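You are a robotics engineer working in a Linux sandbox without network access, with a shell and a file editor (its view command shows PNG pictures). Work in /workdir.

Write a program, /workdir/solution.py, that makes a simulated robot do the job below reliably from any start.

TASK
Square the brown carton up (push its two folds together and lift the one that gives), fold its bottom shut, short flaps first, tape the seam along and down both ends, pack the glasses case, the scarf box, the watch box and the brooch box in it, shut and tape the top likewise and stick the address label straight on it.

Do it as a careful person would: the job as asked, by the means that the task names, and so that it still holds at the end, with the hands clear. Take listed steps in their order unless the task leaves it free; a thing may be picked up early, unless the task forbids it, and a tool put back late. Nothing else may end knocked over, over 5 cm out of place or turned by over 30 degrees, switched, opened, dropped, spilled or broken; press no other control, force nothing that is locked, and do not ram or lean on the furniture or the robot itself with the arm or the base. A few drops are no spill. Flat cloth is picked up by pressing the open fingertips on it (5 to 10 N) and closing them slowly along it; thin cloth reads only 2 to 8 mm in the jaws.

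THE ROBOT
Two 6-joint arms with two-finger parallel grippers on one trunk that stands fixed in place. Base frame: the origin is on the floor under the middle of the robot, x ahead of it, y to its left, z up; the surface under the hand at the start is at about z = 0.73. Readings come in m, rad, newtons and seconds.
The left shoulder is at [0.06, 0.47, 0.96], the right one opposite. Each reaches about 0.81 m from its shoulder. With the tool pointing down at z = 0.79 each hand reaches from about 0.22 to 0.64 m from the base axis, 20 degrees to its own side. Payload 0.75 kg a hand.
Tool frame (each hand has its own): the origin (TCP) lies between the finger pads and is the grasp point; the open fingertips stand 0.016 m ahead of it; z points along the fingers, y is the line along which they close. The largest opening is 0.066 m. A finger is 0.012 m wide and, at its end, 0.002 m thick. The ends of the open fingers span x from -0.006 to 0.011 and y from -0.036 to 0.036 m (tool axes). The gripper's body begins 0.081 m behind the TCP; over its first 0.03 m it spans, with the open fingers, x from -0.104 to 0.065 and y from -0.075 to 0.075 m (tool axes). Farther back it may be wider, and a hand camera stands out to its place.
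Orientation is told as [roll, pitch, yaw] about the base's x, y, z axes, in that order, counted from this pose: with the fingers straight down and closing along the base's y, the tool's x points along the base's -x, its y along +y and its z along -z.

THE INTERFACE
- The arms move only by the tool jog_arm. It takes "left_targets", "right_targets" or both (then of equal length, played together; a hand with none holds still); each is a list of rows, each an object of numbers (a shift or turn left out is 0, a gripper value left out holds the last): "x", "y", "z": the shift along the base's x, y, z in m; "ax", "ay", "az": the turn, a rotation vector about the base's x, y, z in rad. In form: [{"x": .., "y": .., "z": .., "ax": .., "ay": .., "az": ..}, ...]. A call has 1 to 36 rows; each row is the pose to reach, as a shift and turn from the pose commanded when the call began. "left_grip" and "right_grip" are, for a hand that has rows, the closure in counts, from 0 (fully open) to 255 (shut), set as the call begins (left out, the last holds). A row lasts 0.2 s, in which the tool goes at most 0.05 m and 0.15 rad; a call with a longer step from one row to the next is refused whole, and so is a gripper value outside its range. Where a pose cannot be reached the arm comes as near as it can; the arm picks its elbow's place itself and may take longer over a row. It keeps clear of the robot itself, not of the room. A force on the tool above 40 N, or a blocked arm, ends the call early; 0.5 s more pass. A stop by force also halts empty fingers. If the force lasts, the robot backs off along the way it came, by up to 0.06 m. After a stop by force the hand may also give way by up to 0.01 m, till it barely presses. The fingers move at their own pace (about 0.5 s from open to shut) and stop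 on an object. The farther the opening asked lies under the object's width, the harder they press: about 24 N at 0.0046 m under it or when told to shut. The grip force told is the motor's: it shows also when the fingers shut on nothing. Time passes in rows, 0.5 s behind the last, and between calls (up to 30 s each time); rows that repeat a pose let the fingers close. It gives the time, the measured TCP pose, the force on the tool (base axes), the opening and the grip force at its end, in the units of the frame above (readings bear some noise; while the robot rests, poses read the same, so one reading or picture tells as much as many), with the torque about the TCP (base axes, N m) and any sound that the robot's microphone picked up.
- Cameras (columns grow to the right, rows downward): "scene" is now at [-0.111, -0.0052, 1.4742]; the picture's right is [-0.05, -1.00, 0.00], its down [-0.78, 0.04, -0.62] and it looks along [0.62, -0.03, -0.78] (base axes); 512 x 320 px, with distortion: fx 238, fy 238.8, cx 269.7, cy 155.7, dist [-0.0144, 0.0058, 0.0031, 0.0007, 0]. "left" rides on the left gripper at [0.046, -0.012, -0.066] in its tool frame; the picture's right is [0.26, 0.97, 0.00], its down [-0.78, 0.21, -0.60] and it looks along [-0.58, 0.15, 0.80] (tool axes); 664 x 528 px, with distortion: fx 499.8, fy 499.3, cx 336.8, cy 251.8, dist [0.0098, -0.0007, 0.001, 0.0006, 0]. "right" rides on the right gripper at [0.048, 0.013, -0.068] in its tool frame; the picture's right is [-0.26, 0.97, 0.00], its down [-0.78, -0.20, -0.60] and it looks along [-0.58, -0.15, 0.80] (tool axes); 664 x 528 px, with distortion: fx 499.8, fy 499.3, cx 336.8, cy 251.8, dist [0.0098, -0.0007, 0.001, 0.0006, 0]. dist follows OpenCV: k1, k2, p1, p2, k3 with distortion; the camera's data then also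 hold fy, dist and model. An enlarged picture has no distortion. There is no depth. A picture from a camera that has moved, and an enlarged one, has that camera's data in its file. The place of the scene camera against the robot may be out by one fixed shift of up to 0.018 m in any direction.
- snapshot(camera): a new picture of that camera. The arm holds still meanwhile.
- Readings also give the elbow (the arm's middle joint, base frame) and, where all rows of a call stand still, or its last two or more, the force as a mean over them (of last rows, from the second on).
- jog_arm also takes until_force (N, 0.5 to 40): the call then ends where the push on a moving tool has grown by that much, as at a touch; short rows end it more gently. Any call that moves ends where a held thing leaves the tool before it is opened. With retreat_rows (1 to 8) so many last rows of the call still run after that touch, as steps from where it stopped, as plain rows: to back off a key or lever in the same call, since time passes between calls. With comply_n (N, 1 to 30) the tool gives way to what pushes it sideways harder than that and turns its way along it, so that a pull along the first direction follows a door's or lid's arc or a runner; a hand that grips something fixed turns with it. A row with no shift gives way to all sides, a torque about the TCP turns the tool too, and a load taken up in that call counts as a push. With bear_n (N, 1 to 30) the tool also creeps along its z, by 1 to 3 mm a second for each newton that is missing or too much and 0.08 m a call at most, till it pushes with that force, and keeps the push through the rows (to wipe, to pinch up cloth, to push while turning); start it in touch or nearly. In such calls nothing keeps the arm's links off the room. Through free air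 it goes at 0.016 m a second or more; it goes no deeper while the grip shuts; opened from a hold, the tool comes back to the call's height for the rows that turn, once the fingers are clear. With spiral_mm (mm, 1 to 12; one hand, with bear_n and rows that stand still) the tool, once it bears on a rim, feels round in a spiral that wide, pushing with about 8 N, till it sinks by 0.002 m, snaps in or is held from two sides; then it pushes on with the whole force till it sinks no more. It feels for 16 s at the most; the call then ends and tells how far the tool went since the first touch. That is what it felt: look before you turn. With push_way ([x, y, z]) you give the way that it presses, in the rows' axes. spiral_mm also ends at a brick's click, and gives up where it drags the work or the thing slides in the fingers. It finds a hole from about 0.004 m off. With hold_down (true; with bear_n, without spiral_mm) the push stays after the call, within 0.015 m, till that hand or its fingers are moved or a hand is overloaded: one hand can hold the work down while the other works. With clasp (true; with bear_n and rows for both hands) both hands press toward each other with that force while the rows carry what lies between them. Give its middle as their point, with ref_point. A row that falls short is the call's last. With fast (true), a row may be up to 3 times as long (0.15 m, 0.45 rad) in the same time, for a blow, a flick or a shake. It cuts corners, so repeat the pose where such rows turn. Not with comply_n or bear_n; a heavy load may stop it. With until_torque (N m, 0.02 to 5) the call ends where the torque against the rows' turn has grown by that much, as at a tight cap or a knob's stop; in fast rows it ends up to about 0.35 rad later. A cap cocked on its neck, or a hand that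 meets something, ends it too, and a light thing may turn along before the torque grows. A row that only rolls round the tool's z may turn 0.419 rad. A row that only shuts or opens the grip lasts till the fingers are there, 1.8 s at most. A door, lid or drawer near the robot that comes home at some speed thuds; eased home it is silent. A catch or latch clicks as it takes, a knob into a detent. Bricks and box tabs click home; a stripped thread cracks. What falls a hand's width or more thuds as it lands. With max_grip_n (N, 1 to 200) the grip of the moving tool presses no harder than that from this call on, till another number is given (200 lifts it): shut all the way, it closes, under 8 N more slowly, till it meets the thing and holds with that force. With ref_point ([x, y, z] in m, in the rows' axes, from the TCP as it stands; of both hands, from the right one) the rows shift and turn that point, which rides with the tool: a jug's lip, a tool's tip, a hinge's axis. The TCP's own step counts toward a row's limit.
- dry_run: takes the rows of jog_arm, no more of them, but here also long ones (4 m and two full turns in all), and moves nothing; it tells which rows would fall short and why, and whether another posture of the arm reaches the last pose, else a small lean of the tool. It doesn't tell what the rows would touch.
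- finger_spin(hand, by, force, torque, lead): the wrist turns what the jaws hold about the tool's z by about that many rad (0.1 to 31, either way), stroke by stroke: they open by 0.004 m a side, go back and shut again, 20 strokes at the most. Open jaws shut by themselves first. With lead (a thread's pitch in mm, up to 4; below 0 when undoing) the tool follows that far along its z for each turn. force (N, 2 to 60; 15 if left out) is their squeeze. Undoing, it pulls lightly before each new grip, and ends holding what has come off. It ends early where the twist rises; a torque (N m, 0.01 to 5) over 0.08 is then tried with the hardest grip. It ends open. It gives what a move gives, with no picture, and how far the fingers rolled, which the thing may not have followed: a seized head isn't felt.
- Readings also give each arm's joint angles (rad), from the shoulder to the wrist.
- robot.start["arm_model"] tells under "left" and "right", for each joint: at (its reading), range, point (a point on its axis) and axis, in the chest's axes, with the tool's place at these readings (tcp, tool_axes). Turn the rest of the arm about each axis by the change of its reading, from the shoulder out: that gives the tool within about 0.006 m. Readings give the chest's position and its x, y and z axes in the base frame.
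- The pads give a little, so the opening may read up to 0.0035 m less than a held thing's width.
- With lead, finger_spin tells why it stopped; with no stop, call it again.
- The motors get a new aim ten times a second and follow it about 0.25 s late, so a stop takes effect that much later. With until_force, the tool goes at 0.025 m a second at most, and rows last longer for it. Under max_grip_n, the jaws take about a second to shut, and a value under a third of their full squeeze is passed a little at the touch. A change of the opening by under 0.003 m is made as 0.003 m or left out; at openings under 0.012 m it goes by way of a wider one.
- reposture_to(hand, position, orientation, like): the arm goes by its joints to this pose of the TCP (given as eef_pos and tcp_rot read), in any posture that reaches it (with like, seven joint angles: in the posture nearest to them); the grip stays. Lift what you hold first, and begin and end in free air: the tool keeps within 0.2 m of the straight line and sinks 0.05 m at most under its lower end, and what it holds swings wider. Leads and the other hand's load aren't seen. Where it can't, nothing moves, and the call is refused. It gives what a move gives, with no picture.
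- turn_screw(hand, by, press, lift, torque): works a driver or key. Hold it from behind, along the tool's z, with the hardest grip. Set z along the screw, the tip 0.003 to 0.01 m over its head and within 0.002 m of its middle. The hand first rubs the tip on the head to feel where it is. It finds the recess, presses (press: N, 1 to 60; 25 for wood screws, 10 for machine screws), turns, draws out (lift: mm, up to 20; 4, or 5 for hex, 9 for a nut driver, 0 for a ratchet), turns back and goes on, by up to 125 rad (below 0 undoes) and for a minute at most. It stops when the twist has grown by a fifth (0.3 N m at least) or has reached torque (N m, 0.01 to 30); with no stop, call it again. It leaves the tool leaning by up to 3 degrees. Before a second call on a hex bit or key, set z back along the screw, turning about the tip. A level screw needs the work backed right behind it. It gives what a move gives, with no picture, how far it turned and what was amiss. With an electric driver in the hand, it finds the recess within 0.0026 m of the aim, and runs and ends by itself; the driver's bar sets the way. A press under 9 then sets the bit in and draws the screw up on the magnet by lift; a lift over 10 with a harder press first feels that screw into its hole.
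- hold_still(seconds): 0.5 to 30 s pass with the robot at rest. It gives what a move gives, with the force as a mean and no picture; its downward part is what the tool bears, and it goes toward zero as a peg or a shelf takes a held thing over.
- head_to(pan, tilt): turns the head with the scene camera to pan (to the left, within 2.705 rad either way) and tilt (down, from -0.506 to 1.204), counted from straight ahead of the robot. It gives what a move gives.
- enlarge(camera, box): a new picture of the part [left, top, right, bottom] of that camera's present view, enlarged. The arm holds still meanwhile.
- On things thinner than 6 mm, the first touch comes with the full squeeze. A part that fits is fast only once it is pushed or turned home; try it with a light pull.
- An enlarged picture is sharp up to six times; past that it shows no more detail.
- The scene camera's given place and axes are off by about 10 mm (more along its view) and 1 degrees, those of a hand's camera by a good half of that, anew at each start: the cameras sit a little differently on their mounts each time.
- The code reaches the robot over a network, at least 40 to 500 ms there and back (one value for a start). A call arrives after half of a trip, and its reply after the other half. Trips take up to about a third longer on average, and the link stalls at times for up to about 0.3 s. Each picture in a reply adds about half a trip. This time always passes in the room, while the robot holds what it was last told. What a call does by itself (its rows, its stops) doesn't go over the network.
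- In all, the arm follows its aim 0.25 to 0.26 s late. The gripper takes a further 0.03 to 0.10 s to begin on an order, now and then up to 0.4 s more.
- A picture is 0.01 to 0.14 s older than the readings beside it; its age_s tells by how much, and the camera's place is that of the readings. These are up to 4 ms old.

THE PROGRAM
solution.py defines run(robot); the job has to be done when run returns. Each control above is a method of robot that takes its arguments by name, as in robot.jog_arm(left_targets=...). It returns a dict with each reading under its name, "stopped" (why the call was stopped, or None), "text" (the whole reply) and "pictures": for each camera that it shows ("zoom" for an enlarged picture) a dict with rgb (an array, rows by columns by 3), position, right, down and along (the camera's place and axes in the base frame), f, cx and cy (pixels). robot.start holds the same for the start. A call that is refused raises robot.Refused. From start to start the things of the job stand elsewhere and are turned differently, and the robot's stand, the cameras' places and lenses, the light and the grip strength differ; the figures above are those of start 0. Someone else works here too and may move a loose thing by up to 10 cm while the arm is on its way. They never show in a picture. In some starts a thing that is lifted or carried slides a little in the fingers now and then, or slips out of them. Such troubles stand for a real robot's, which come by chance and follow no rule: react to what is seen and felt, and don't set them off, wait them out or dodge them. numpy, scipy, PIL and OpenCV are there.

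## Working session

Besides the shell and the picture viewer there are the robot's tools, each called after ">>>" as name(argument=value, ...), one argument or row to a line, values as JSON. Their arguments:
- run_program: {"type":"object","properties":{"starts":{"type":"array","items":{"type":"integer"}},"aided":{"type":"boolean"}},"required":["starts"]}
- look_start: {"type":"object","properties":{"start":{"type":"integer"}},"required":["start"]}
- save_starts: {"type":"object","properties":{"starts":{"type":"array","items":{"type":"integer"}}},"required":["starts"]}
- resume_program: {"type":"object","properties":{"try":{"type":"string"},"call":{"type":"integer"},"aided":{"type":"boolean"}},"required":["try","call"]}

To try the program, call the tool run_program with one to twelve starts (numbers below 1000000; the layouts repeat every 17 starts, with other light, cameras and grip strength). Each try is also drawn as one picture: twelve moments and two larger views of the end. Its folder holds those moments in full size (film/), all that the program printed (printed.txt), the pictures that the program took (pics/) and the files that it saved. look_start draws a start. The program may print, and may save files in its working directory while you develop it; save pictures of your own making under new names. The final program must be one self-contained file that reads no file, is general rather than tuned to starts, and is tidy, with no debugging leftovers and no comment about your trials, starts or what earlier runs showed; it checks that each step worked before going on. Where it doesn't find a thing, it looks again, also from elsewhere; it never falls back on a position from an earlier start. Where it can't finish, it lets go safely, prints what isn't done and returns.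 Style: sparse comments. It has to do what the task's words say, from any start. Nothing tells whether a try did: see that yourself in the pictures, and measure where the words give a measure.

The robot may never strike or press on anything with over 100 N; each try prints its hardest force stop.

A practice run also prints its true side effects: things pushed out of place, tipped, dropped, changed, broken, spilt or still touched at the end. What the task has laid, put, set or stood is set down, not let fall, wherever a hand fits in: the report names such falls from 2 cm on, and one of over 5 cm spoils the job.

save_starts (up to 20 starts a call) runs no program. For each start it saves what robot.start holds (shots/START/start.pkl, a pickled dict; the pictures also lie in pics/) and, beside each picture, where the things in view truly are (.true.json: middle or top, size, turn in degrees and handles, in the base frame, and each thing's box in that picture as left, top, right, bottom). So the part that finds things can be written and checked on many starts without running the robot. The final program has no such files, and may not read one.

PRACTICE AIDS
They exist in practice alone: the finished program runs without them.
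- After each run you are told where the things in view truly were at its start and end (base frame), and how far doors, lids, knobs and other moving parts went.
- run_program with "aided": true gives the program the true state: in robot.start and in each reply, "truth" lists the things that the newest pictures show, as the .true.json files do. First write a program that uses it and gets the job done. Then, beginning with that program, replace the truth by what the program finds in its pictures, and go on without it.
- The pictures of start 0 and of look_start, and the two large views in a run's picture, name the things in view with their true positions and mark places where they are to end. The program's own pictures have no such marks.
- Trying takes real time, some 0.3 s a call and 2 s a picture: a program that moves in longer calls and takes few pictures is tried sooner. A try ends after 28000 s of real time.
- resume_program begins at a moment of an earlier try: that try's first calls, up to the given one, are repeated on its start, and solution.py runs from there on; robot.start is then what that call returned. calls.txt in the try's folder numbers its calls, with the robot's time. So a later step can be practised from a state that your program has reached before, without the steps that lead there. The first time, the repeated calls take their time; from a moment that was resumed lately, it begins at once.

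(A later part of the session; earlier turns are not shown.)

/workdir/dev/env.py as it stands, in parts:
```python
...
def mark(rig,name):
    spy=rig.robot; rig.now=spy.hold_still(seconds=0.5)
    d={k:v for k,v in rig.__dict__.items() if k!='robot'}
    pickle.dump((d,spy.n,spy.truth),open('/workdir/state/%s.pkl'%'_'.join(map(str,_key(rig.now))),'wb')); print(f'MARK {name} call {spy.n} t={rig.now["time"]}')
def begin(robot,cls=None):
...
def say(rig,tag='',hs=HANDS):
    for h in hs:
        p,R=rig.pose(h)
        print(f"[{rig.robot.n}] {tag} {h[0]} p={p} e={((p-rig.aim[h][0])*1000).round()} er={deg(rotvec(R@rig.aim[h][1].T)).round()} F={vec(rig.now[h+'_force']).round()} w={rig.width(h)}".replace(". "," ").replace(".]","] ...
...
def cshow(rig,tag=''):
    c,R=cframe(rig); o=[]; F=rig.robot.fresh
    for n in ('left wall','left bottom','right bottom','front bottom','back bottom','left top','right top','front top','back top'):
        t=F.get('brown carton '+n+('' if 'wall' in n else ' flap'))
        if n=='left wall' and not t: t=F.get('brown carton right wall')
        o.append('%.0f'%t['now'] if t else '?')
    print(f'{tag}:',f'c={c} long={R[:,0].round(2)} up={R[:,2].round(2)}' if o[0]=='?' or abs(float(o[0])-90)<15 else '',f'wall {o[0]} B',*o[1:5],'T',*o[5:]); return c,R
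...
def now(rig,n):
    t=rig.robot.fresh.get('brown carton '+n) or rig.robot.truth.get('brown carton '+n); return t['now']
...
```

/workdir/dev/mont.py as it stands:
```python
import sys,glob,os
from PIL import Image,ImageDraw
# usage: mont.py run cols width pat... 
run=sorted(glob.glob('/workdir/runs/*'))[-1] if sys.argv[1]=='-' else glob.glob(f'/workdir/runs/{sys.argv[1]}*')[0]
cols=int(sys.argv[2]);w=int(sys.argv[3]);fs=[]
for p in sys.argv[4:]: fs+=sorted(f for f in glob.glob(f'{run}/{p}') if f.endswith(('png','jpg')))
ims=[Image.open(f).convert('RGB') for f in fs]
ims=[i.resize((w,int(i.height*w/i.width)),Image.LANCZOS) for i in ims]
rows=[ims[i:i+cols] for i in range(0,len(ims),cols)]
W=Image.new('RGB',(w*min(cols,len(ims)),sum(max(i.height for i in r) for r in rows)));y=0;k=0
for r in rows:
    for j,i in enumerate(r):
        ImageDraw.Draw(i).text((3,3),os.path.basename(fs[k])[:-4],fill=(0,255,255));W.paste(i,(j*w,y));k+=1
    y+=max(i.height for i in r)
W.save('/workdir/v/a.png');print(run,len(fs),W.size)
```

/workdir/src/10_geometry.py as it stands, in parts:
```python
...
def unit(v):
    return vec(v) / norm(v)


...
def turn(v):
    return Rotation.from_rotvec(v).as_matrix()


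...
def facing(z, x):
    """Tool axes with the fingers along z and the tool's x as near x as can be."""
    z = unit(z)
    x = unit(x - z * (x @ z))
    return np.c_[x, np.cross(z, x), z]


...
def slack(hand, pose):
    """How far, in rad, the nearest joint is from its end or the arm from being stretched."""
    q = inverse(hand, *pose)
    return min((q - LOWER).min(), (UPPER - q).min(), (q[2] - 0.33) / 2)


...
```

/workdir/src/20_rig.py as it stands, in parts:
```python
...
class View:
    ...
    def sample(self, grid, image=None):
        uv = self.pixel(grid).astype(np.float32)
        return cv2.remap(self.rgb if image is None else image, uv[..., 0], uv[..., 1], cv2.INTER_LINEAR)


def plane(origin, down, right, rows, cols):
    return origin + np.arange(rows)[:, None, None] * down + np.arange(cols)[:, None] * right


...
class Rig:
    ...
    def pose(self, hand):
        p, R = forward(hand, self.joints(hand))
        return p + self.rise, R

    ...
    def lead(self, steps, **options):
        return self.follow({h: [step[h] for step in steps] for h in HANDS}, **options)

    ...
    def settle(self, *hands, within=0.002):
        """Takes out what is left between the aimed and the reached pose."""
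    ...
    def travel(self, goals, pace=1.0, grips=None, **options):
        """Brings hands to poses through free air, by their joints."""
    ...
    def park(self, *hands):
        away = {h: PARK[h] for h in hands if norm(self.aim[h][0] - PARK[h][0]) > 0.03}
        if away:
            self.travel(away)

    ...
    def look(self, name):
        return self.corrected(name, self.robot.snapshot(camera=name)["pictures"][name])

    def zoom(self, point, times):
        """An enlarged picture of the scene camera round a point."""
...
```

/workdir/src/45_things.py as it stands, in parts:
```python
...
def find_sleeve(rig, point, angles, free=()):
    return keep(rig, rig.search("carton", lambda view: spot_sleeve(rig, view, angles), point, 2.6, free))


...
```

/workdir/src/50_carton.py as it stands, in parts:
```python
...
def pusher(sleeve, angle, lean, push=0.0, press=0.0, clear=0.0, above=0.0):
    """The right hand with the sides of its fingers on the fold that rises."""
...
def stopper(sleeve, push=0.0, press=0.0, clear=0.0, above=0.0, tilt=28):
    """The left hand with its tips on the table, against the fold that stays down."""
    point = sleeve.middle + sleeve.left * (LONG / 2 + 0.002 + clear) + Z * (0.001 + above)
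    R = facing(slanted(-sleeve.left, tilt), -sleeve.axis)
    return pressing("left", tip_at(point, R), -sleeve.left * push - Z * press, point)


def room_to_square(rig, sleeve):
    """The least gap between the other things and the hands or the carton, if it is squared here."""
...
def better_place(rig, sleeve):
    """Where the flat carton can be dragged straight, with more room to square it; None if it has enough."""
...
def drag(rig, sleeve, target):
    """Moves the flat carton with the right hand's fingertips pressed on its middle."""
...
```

View /workdir/v/a.png

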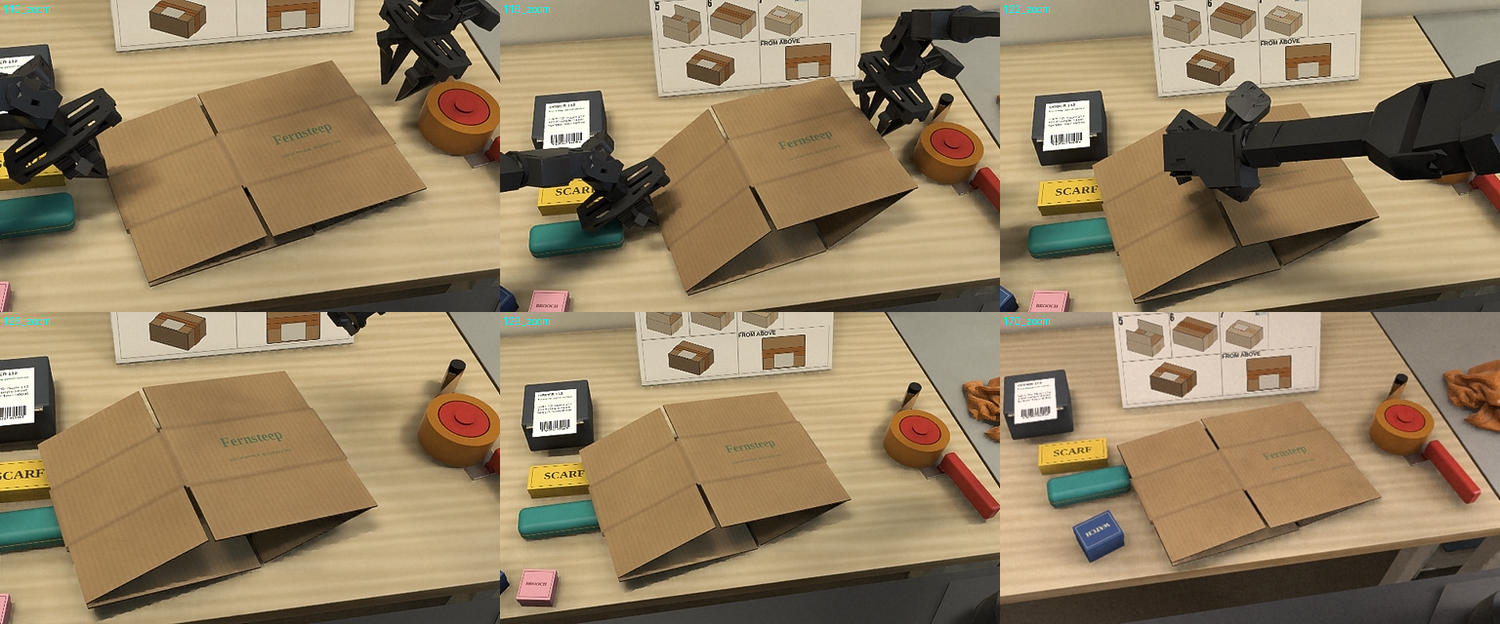

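```bash
cd /workdir && cat > dev/step.py <<'EOF'
from env import *
import env,traceback
def peek(rig,s,tag):
    rig.zoom(s.middle+s.left*.12,6); cshow(rig,tag); c=rig.robot.fresh.get('brown carton'); say(rig,'')
    if c: print('   front',c['centre'],c['tilt'])
def run(robot):
    rig=begin(robot); rig.verbose=0
    s=rig.things['carton']
    for i in range(2):
        t=better_place(rig,s); print('room',room_to_square(rig,s),t and t.middle)
        if not t: break
        drag(rig,s,t); s=find_sleeve(rig,s.centre,[FLAT],HANDS)
    mark(rig,'dragged')
    def hands(s, above):
        return {"left": stopper(s, clear=0.01, above=above), "right": pusher(s, np.degrees(s.angle), -7, clear=0.01, above=above)}
    rig.travel(hands(s, 0.07), grips={"left": 0, "right": 0.035})
    rig.lead([hands(s, 0.02)]); rig.settle(*HANDS); peek(rig,s,'hover')
    for l,r in ((stopper(s, clear=0.01),pusher(s, 2, -7, clear=0.01)),(stopper(s, 0, 4),pusher(s, 2, -7)),(stopper(s, 5, 4),pusher(s, 2, -7,5)),(stopper(s, 10, 4),pusher(s, 2, -7,11)),(stopper(s, 10, 4),pusher(s, 5, -7,11)),(stopper(s, 10, 4),pusher(s, 10, -7,11))):
        rig.lead([{'left':l,'right':r}],speed=.008,rest=1); peek(rig,s,'')
    rig.look('left'); rig.look('right')
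EOF
grep -c . runs/068_start13/calls.txt
```

```text
152
```

>>> resume_program(
  try="068_start13",
  call=48,
  aided=true,
)

```text
start 13: the program ran to its end; ended at 128 s after 40 calls; force stops 0; side effects: carton is still touched; carton right is still touched; carton back is still touched; picture: runs/069_start13/film.png
truly, at the start (base frame, m): brown carton middle [0.479, -0.192, 0.732], turned -76.0 degrees; glasses case middle [0.482, 0.044, 0.748], turned -85.0 degrees; brown carton inside top [0.436, -0.203, 0.818], turned -76.0 degrees; scarf box middle [0.558, 0.075, 0.745], turned -90.0 degrees; watch box middle [0.37, 0.037, 0.75], turned 113.0 degrees; brooch box middle [0.414, 0.268, 0.744], turned 5.0 degrees; address label middle [0.659, 0.137, 0.805], turned -87.0 degrees; purple turntable middle [0.382, 0.655, 0.739], turned -90.0 degrees; brown carton left bottom flap middle [0.383, -0.18, 0.739], turned to 0.0 degrees (shut 90.0, open 0.0); brown carton front bottom flap middle [0.388, -0.215, 0.732], turned to 0.0 degrees (shut 90.0, open 0.0); slotted post middle [0.467, 0.89, 0.817], turned -90.0 degrees; brown carton left wall middle [0.47, -0.158, 0.739], turned to 2.0 degrees (shut 90.0, open 0.0); battery pack middle [0.392, 0.49, 0.753], turned -86.0 degrees; brown carton back bottom flap middle [0.43, -0.38, 0.742], turned to 0.0 degrees (shut 90.0, open 0.0); brown carton back wall middle [0.521, -0.356, 0.742], turned to 178.0 degrees (shut 90.0, open 0.0); brown carton left top flap middle [0.557, -0.136, 0.739], turned to 0.0 degrees (shut 90.0, open 0.0)
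truly, at the end (base frame, m): brown carton middle [0.458, -0.172, 0.74], turned -78.0 degrees; glasses case middle [0.482, 0.044, 0.748], turned -85.0 degrees; brown carton inside top [0.413, -0.177, 0.827], turned -78.0 degrees; scarf box middle [0.558, 0.075, 0.745], turned -90.0 degrees; watch box middle [0.37, 0.037, 0.75], turned 113.0 degrees; brooch box middle [0.414, 0.268, 0.744], turned 5.0 degrees; address label middle [0.659, 0.137, 0.805], turned -87.0 degrees; brown carton left wall middle [0.45, -0.137, 0.745], turned to 2.0 degrees (shut 90.0, open 0.0); red tape gun middle [0.492, -0.57, 0.759], turned 8.0 degrees; brown carton left top flap middle [0.538, -0.118, 0.745], turned to 0.0 degrees (shut 90.0, open 0.0); brown carton back wall middle [0.494, -0.337, 0.76], turned to 178.0 degrees (shut 90.0, open 0.0); brown carton left bottom flap middle [0.362, -0.157, 0.745], turned to 0.0 degrees (shut 90.0, open 0.0); brown carton back top flap middle [0.585, -0.317, 0.76], turned to 0.0 degrees (shut 90.0, open 0.0); brown carton front bottom flap middle [0.366, -0.192, 0.74], turned to 0.0 degrees (shut 90.0, open 0.0); brown carton back bottom flap middle [0.402, -0.357, 0.76], turned to 0.0 degrees (shut 90.0, open 0.0); label feeder middle [0.685, 0.138, 0.767], turned -87.0 degrees
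truly, parts that move: brown carton left bottom flap turns from 90 (shut) to 0 (open) degrees: 0 at the start, 0 to 0 on the way, 0 at the end; brown carton front bottom flap turns from 90 (shut) to 0 (open) degrees: 0 at the start, 0 to 0 on the way, 0 at the end; brown carton left wall turns from 90 (shut) to 0 (open) degrees: 2 at the start, 2 to 2 on the way, 2 at the end; brown carton back bottom flap turns from 90 (shut) to 0 (open) degrees: 0 at the start, 0 to 0 on the way, 0 at the end; brown carton back wall turns from 90 (shut) to 0 (open) degrees: 178 at the start, 178 to 178 on the way, 178 at the end; brown carton left top flap turns from 90 (shut) to 0 (open) degrees: 0 at the start, 0 to 0 on the way, 0 at the end; brown carton front top flap turns from 90 (shut) to 0 (open) degrees: 0 at the start, 0 to 0.2 on the way, 0.2 at the end; brown carton back top flap turns from 90 (shut) to 0 (open) degrees: 0 at the start, 0 to 0 on the way, 0 at the end
resumed, mismatch 0.4
room -0.020512784763212943 [ 0.473 -0.163  0.73 ]
   fit [ 0.483 -0.193] 104 2 [0.978 0.839]
dragged:  wall 2 B 0 ? 0 0 T 0 ? 0 0
   fit [ 0.484 -0.18 ] 104 2 [0.978 0.845]
room -0.008424827509521317 [ 0.454 -0.17   0.73 ]
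   fit [ 0.484 -0.18 ] 104 2 [0.979 0.847]
dragged:  wall 2 B 0 ? 0 0 T 0 ? 0 0
   fit [ 0.461 -0.176] 103 2 [0.98  0.849]
MARK dragged call 68 t=110.8
hover:  wall 2 B 0 ? 0 0 T 0 ? 0 0
[74] l p=[ 0.426 -0.04  0.765] e=[-2 0 -1] er=[ 0 0 -0] F=[-4 5 1] w=0.0
[74] r p=[ 0.53 -0.478 0.763] e=[-2 -0 -3] er=[-0 0 0] F=[ 4 -0 -2] w=0.0352
   front [0.456, -0.175, 0.732] 0
:  wall 2 B 0 ? 0 0 T 0 ? 0 0
[76] l p=[ 0.428 -0.04  0.746] e=[-0 -0 1] er=[ 0 0 -0] F=[-5 6 2] w=0.0
[76] r p=[ 0.53 -0.472 0.747] e=[-3 5 -0] er=[0 0 0] F=[-4 1 4] w=0.0352
   front [0.456, -0.175, 0.732] 0
:  wall 2 B 0 ? 0 0 T 0 ? 0 0
[78] l p=[ 0.431 -0.044 0.746] e=[ 5 0 12] er=[-0 -0 -0] F=[-12 19 19] w=0.0
[78] r p=[ 0.53 -0.468 0.746] e=[-0 -0 -1] er=[-0 0 0] F=[ 4 -1 -2] w=0.0352
   front [0.456, -0.175, 0.732] 0
:  wall 2 B 0 ? 0 0 T 0 ? 0 0
[80] l p=[ 0.434 -0.048 0.747] e=[14 10 5] er=[ 0 -0 1] F=[-2 9 0] w=0.0
[80] r p=[ 0.528 -0.466 0.747] e=[ 1 -22  1] er=[-1 -0 -2] F=[ 4 -8 -2] w=0.0352
   front [0.455, -0.173, 0.733] 0
:  wall 2 B 0 ? 0 0 T 0 ? 0 0
[82] l p=[ 0.437 -0.048 0.747] e=[24 23 -3] er=[ 1 -0 1] F=[ 1 11 -2] w=0.0
[82] r p=[ 0.526 -0.467 0.747] e=[ 3 -50  1] er=[-2 -1 -3] F=[ 4 -16  0] w=0.0352
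   front [0.457, -0.173, 0.733] 0
:  wall 2 B 0 ? 0 0 T 0 ? 0 0
[84] l p=[ 0.437 -0.047 0.746] e=[24 24 -4] er=[2 0 2] F=[ 0 11 -3] w=0.0
[84] r p=[ 0.525 -0.466 0.754] e=[ 3 -50 -0] er=[-2 -0 -3] F=[ 4 -16 -3] w=0.0352
   front [0.457, -0.172, 0.735] 1
:  wall 2 B 0 ? 0 0 T 0 ? 0 0
[86] l p=[ 0.438 -0.047 0.747] e=[25 24 -2] er=[ 1 -0 2] F=[ 0 9 -3] w=0.0
[86] r p=[ 0.527 -0.466 0.771] e=[ 6 -52  3] er=[-2 -1 -3] F=[ 8 -15 -2] w=0.0352
   front [0.458, -0.172, 0.74] 3
```

```bash
cd /workdir && ls runs/069_start13/pics | grep png | tr '\n' ' '; python3 dev/mont.py 069 2 780 $(ls runs/069_start13/pics | grep "png" | sort -n | tail -4 | sed 's|^|pics/|')
```

```text
062_zoom.png 068_zoom.png 070_zoom.png 073_zoom.png 080_zoom.png 082_zoom.png 090_zoom.png 092_zoom.png 095_zoom.png 097_zoom.png 099_zoom.png 101_zoom.png 103_zoom.png 104_left.png 105_right.png /workdir/runs/069_start13 4 (1560, 1107)
```

View /workdir/v/a.png

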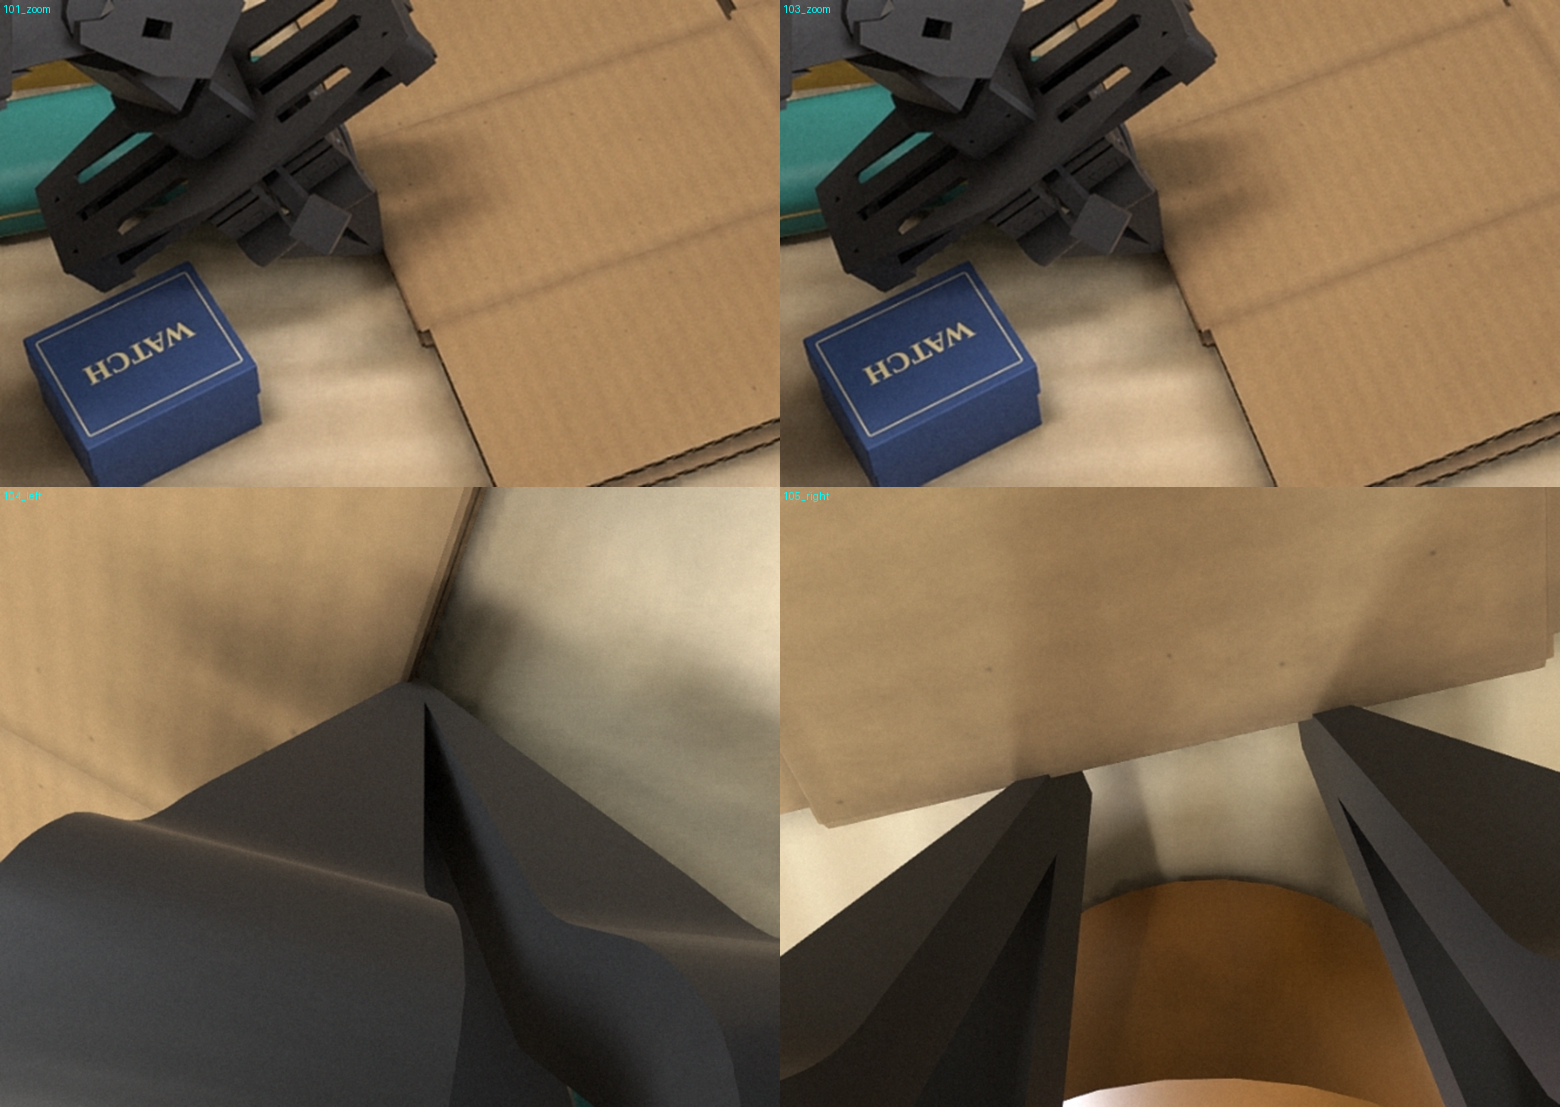

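```bash
cd /workdir && cat > dev/step.py <<'EOF'
from env import *
import env,traceback
def wall(rig,s):
    rig.zoom(s.middle+s.left*.0,3); F=rig.robot.fresh
    t=F.get('brown carton left wall') or F.get('brown carton right wall'); return t['now'] if t else 180-F['brown carton back wall']['now']
def trial(rig,s,tilt,above,press,lean=-7):
    st=lambda *a,**k:stopper(s,*a,tilt=tilt,**k)
    rig.travel({"left": st(clear=0.01, above=.05), "right": pusher(s, 2, lean, clear=0.01, above=.05)}, grips={"left": 0, "right": 0.035})
    rig.lead([{"left": st(clear=0.008, above=.012), "right": pusher(s, 2, lean, clear=0.008, above=.012)}]); rig.settle(*HANDS,within=.001)
    rig.lead([{"left": st(clear=0.006, above=above), "right": pusher(s, 2, lean, clear=0.006)}],speed=.008,rest=1)
    o=f'tilt {tilt} above {above} press {press} lean {lean} z0 {(rig.tip("left")[2]-TABLE)*1000:.1f}:'
    for f,a in ((3,2),(5,2),(5,6),(7,6),(9,6),(11,7),(13,7),(15,8)):
        try: rig.lead([{'left':st(f,press,above=above),'right':pusher(s,a,lean,f)}],speed=.008,rest=1)
        except Failed: break
        w=wall(rig,s); o+=f' {f}N z{(rig.tip("left")[2]-TABLE)*1000:.1f} F{-vec(rig.now["right_force"])@s.left:.0f}/{rig.now["left_force"][2]:.0f} w{w}'
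        if w>4: break
    print(o)
    rig.lead([{'left':st(2,0,above=above),'right':pusher(s,3,lean,2)},{'left':st(clear=.006,above=.003),'right':pusher(s,2,lean,clear=.006)},{'left':st(clear=.01,above=.05),'right':pusher(s,2,lean,clear=.01,above=.05)}],speed=.01)
    rig.showfit=0
    return find_sleeve(rig,s.centre,[FLAT],HANDS)
def run(robot):
    rig=begin(robot); rig.verbose=0
    s=rig.things['carton']
    for a in ((28,0,3),(36,0,3),(36,.003,0),(44,0,3),(28,.003,0)):
        s=trial(rig,s,*a)
EOF
```

```text
(no output)
```

>>> resume_program(
  try="069_start13",
  call=68,
  aided=true,
)

```text
start 13: the program ran to its end; ended at 177 s after 68 calls; force stops 1, the hardest at 40 N; side effects: watch box is still touched; watch box does not stay where it was left; picture: runs/070_start13/film.png
truly, at the start (base frame, m): brown carton middle [0.479, -0.192, 0.732], turned -76.0 degrees; glasses case middle [0.482, 0.044, 0.748], turned -85.0 degrees; brown carton inside top [0.436, -0.203, 0.818], turned -76.0 degrees; scarf box middle [0.558, 0.075, 0.745], turned -90.0 degrees; watch box middle [0.37, 0.037, 0.75], turned 113.0 degrees; brooch box middle [0.414, 0.268, 0.744], turned 5.0 degrees; address label middle [0.659, 0.137, 0.805], turned -87.0 degrees; purple turntable middle [0.382, 0.655, 0.739], turned -90.0 degrees; brown carton left bottom flap middle [0.383, -0.18, 0.739], turned to 0.0 degrees (shut 90.0, open 0.0); brown carton front bottom flap middle [0.388, -0.215, 0.732], turned to 0.0 degrees (shut 90.0, open 0.0); slotted post middle [0.467, 0.89, 0.817], turned -90.0 degrees; brown carton left wall middle [0.47, -0.158, 0.739], turned to 2.0 degrees (shut 90.0, open 0.0); battery pack middle [0.392, 0.49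, 0.753], turned -86.0 degrees; brown carton back bottom flap middle [0.43, -0.38, 0.742], turned to 0.0 degrees (shut 90.0, open 0.0); brown carton back wall middle [0.521, -0.356, 0.742], turned to 178.0 degrees (shut 90.0, open 0.0); brown carton left top flap middle [0.557, -0.136, 0.739], turned to 0.0 degrees (shut 90.0, open 0.0)
truly, at the end (base frame, m): brown carton middle [0.441, -0.113, 0.732], turned -78.0 degrees; glasses case middle [0.474, 0.089, 0.748], turned -82.0 degrees; brown carton inside top [0.398, -0.122, 0.818], turned -78.0 degrees; scarf box middle [0.558, 0.092, 0.745], turned -92.0 degrees; watch box middle [0.379, 0.052, 0.759], turned 111.0 degrees; brooch box middle [0.414, 0.268, 0.744], turned 5.0 degrees; address label middle [0.659, 0.137, 0.805], turned -87.0 degrees; brown carton left wall middle [0.434, -0.079, 0.739], turned to 2.0 degrees (shut 90.0, open 0.0); brown carton left top flap middle [0.522, -0.06, 0.739], turned to 0.0 degrees (shut 90.0, open 0.0); brown carton back wall middle [0.476, -0.279, 0.742], turned to 178.0 degrees (shut 90.0, open 0.0); brown carton right bottom flap middle [0.396, -0.332, 0.735], turned to -0.0 degrees (shut 90.0, open 0.0); brown carton left bottom flap middle [0.346, -0.097, 0.739], turned to 0.0 degrees (shut 90.0, open 0.0); red tape gun middle [0.493, -0.571, 0.759], turned 8.0 degrees; brown carton back top flap middle [0.568, -0.26, 0.742], turned to 0.0 degrees (shut 90.0, open 0.0); brown carton front top flap middle [0.533, -0.094, 0.732], turned to -0.0 degrees (shut 90.0, open 0.0); brown carton back bottom flap middle [0.385, -0.298, 0.742], turned to 0.0 degrees (shut 90.0, open 0.0)
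truly, parts that move: brown carton left bottom flap turns from 90 (shut) to 0 (open) degrees: 0 at the start, 0 to 0 on the way, 0 at the end; brown carton front bottom flap turns from 90 (shut) to 0 (open) degrees: 0 at the start, 0 to 0 on the way, 0 at the end; brown carton left wall turns from 90 (shut) to 0 (open) degrees: 2 at the start, 2 to 4.5 on the way, 2 at the end; brown carton back bottom flap turns from 90 (shut) to 0 (open) degrees: 0 at the start, 0 to 0 on the way, 0 at the end; brown carton back wall turns from 90 (shut) to 0 (open) degrees: 178 at the start, 175.5 to 178 on the way, 178 at the end; brown carton left top flap turns from 90 (shut) to 0 (open) degrees: 0 at the start, 0 to 0 on the way, 0 at the end; brown carton right bottom flap turns from 90 (shut) to 0 (open) degrees: -0 at the start, -0 to -0 on the way, -0 at the end; brown carton back top flap turns from 90 (shut) to 0 (open) degrees: 0 at the start, 0 to 0 on the way, 0 at the end
resumed, mismatch 0.3
tilt 28 above 0 press 3 lean -7 z0 0.9: 3N z2.1 F4/9 w2.0 5N z3.4 F5/1 w2.0 5N z2.1 F7/0 w2.0 7N z2.3 F10/-1 w4.5
tilt 36 above 0 press 3 lean -7 z0 13.7: 3N z14.8 F1/21 w2.0 5N z15.3 F2/13 w2.0 5N z15.3 F1/11 w2.0 7N z16.7 F1/4 w2.0 9N z16.4 F-0/-0 w2.0 11N z19.5 F1/0 w2.0 13N z21.6 F0/-1 w2.0 15N z24.2 F1/-1 w2.0
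tilt 36 above 0.003 press 0 lean -7 z0 12.7: 3N z13.7 F2/22 w2.0 5N z15.4 F1/12 w2.0 5N z15.3 F1/10 w2.0 7N z16.6 F1/3 w2.0 9N z16.8 F2/-0 w2.0 11N z20.1 F1/1 w2.0 13N z20.0 F-0/-1 w2.0 15N z22.0 F0/-1 w2.0
   [136]>> stopped in row 2 (left hand): the force on the tool passed its limit at 40 N (the readings are from after the stop); the commanded pose is now the measured one
FAILED stopped in row 2 (left hand): the force on the tool passed its limit at 40 N (the readings are from after the stop); the commanded pose is now the measured one
```

```bash
cd /workdir && cat > dev/step.py <<'EOF'
from env import *
import env,traceback
def run(robot):
    rig=begin(robot); rig.verbose=0; rig.park(*HANDS)
    cam=rig.overview.place; p=vec(.24,.05,1.1); look=unit(p-cam); out=[]
    for ax in (1,0):
        best=None
        C=[]
        for a in np.arange(0,6.28,.1):
            for sg in (1,-1):
                z=turn(look*a)@unit(np.cross(look,Z)); R=facing(z,sg*(look if ax==0 else np.cross(look,z))); C.append((slack('left',(p,R)),R))
        R=max(C,key=lambda c:c[0])[1]; rig.go('left',(p,R),grip=0); rig.settle('left'); P,R=rig.pose('left'); v=rig.zoom(P-R[:,2]*.04,3.0)
        u=R[:,1-ax]; g=plane(P-R[:,2]*.13-u*.11,R[:,2]*.00025,u*.00025,640,800); im=v.sample(g).copy(); im=np.clip((im/255.)**.55*255,0,255).astype(np.uint8)
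        for k in range(0,800,40): im[:,k]=(0,255,0) if k==440 else (255,0,0)
        for k in range(0,640,40): im[k]=(0,255,0) if k==520 else (255,0,0)
        out.append(im)
    cv2.imwrite('/workdir/v/a.png',np.hstack(out)[...,::-1])
EOF
```

```text
(no output)
```

>>> resume_program(
  try="069_start13",
  call=68,
)

```text
start 13: the program ran to its end; ended at 125 s after 9 calls; force stops 0; side effects: none; picture: runs/071_start13/film.png
truly, at the start (base frame, m): brown carton middle [0.479, -0.192, 0.732], turned -76.0 degrees; glasses case middle [0.482, 0.044, 0.748], turned -85.0 degrees; brown carton inside top [0.436, -0.203, 0.818], turned -76.0 degrees; scarf box middle [0.558, 0.075, 0.745], turned -90.0 degrees; watch box middle [0.37, 0.037, 0.75], turned 113.0 degrees; brooch box middle [0.414, 0.268, 0.744], turned 5.0 degrees; address label middle [0.659, 0.137, 0.805], turned -87.0 degrees; purple turntable middle [0.382, 0.655, 0.739], turned -90.0 degrees; brown carton left bottom flap middle [0.383, -0.18, 0.739], turned to 0.0 degrees (shut 90.0, open 0.0); brown carton front bottom flap middle [0.388, -0.215, 0.732], turned to 0.0 degrees (shut 90.0, open 0.0); slotted post middle [0.467, 0.89, 0.817], turned -90.0 degrees; brown carton left wall middle [0.47, -0.158, 0.739], turned to 2.0 degrees (shut 90.0, open 0.0); battery pack middle [0.392, 0.49, 0.753], turned -86.0 degrees; brown carton back bottom flap middle [0.43, -0.38, 0.742], turned to 0.0 degrees (shut 90.0, open 0.0); brown carton back wall middle [0.521, -0.356, 0.742], turned to 178.0 degrees (shut 90.0, open 0.0); brown carton left top flap middle [0.557, -0.136, 0.739], turned to 0.0 degrees (shut 90.0, open 0.0)
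truly, at the end (base frame, m): brown carton middle [0.456, -0.175, 0.732], turned -77.0 degrees; glasses case middle [0.482, 0.044, 0.748], turned -85.0 degrees; brown carton inside top [0.413, -0.185, 0.818], turned -77.0 degrees; scarf box middle [0.558, 0.075, 0.745], turned -90.0 degrees; watch box middle [0.37, 0.037, 0.75], turned 113.0 degrees; brooch box middle [0.414, 0.268, 0.744], turned 5.0 degrees; address label middle [0.659, 0.137, 0.805], turned -87.0 degrees; red tape gun middle [0.491, -0.566, 0.759], turned 9.0 degrees; brown carton right bottom flap middle [0.415, -0.395, 0.735], turned to -0.0 degrees (shut 90.0, open 0.0); brown carton back bottom flap middle [0.404, -0.362, 0.742], turned to 0.0 degrees (shut 90.0, open 0.0); orange t-shirt middle [0.59, -0.809, 0.76], its own corners (two of the hem, then the upper outer ends) [[0.603, -0.843, 0.737], [0.607, -0.816, 0.731], [0.675, -0.751, 0.731], [0.489, -0.837, 0.731]], the middle of its top edge [0.572, -0.765, 0.732], 21% lying open; brown carton left bottom flap middle [0.361, -0.162, 0.739], turned to 0.0 degrees (shut 90.0, open 0.0)
truly, parts that move: brown carton left bottom flap turns from 90 (shut) to 0 (open) degrees: 0 at the start, 0 to 0 on the way, 0 at the end; brown carton front bottom flap turns from 90 (shut) to 0 (open) degrees: 0 at the start, 0 to 0 on the way, 0 at the end; brown carton left wall turns from 90 (shut) to 0 (open) degrees: 2 at the start, 2 to 2 on the way, 2 at the end; brown carton back bottom flap turns from 90 (shut) to 0 (open) degrees: 0 at the start, 0 to 0 on the way, 0 at the end; brown carton back wall turns from 90 (shut) to 0 (open) degrees: 178 at the start, 178 to 178 on the way, 178 at the end; brown carton left top flap turns from 90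 (shut) to 0 (open) degrees: 0 at the start, 0 to 0 on the way, 0 at the end; brown carton back top flap turns from 90 (shut) to 0 (open) degrees: 0 at the start, 0 to 0 on the way, 0 at the end; brown carton front top flap turns from 90 (shut) to 0 (open) degrees: 0 at the start, 0 to 0 on the way, 0 at the end
resumed, mismatch 0.3
```

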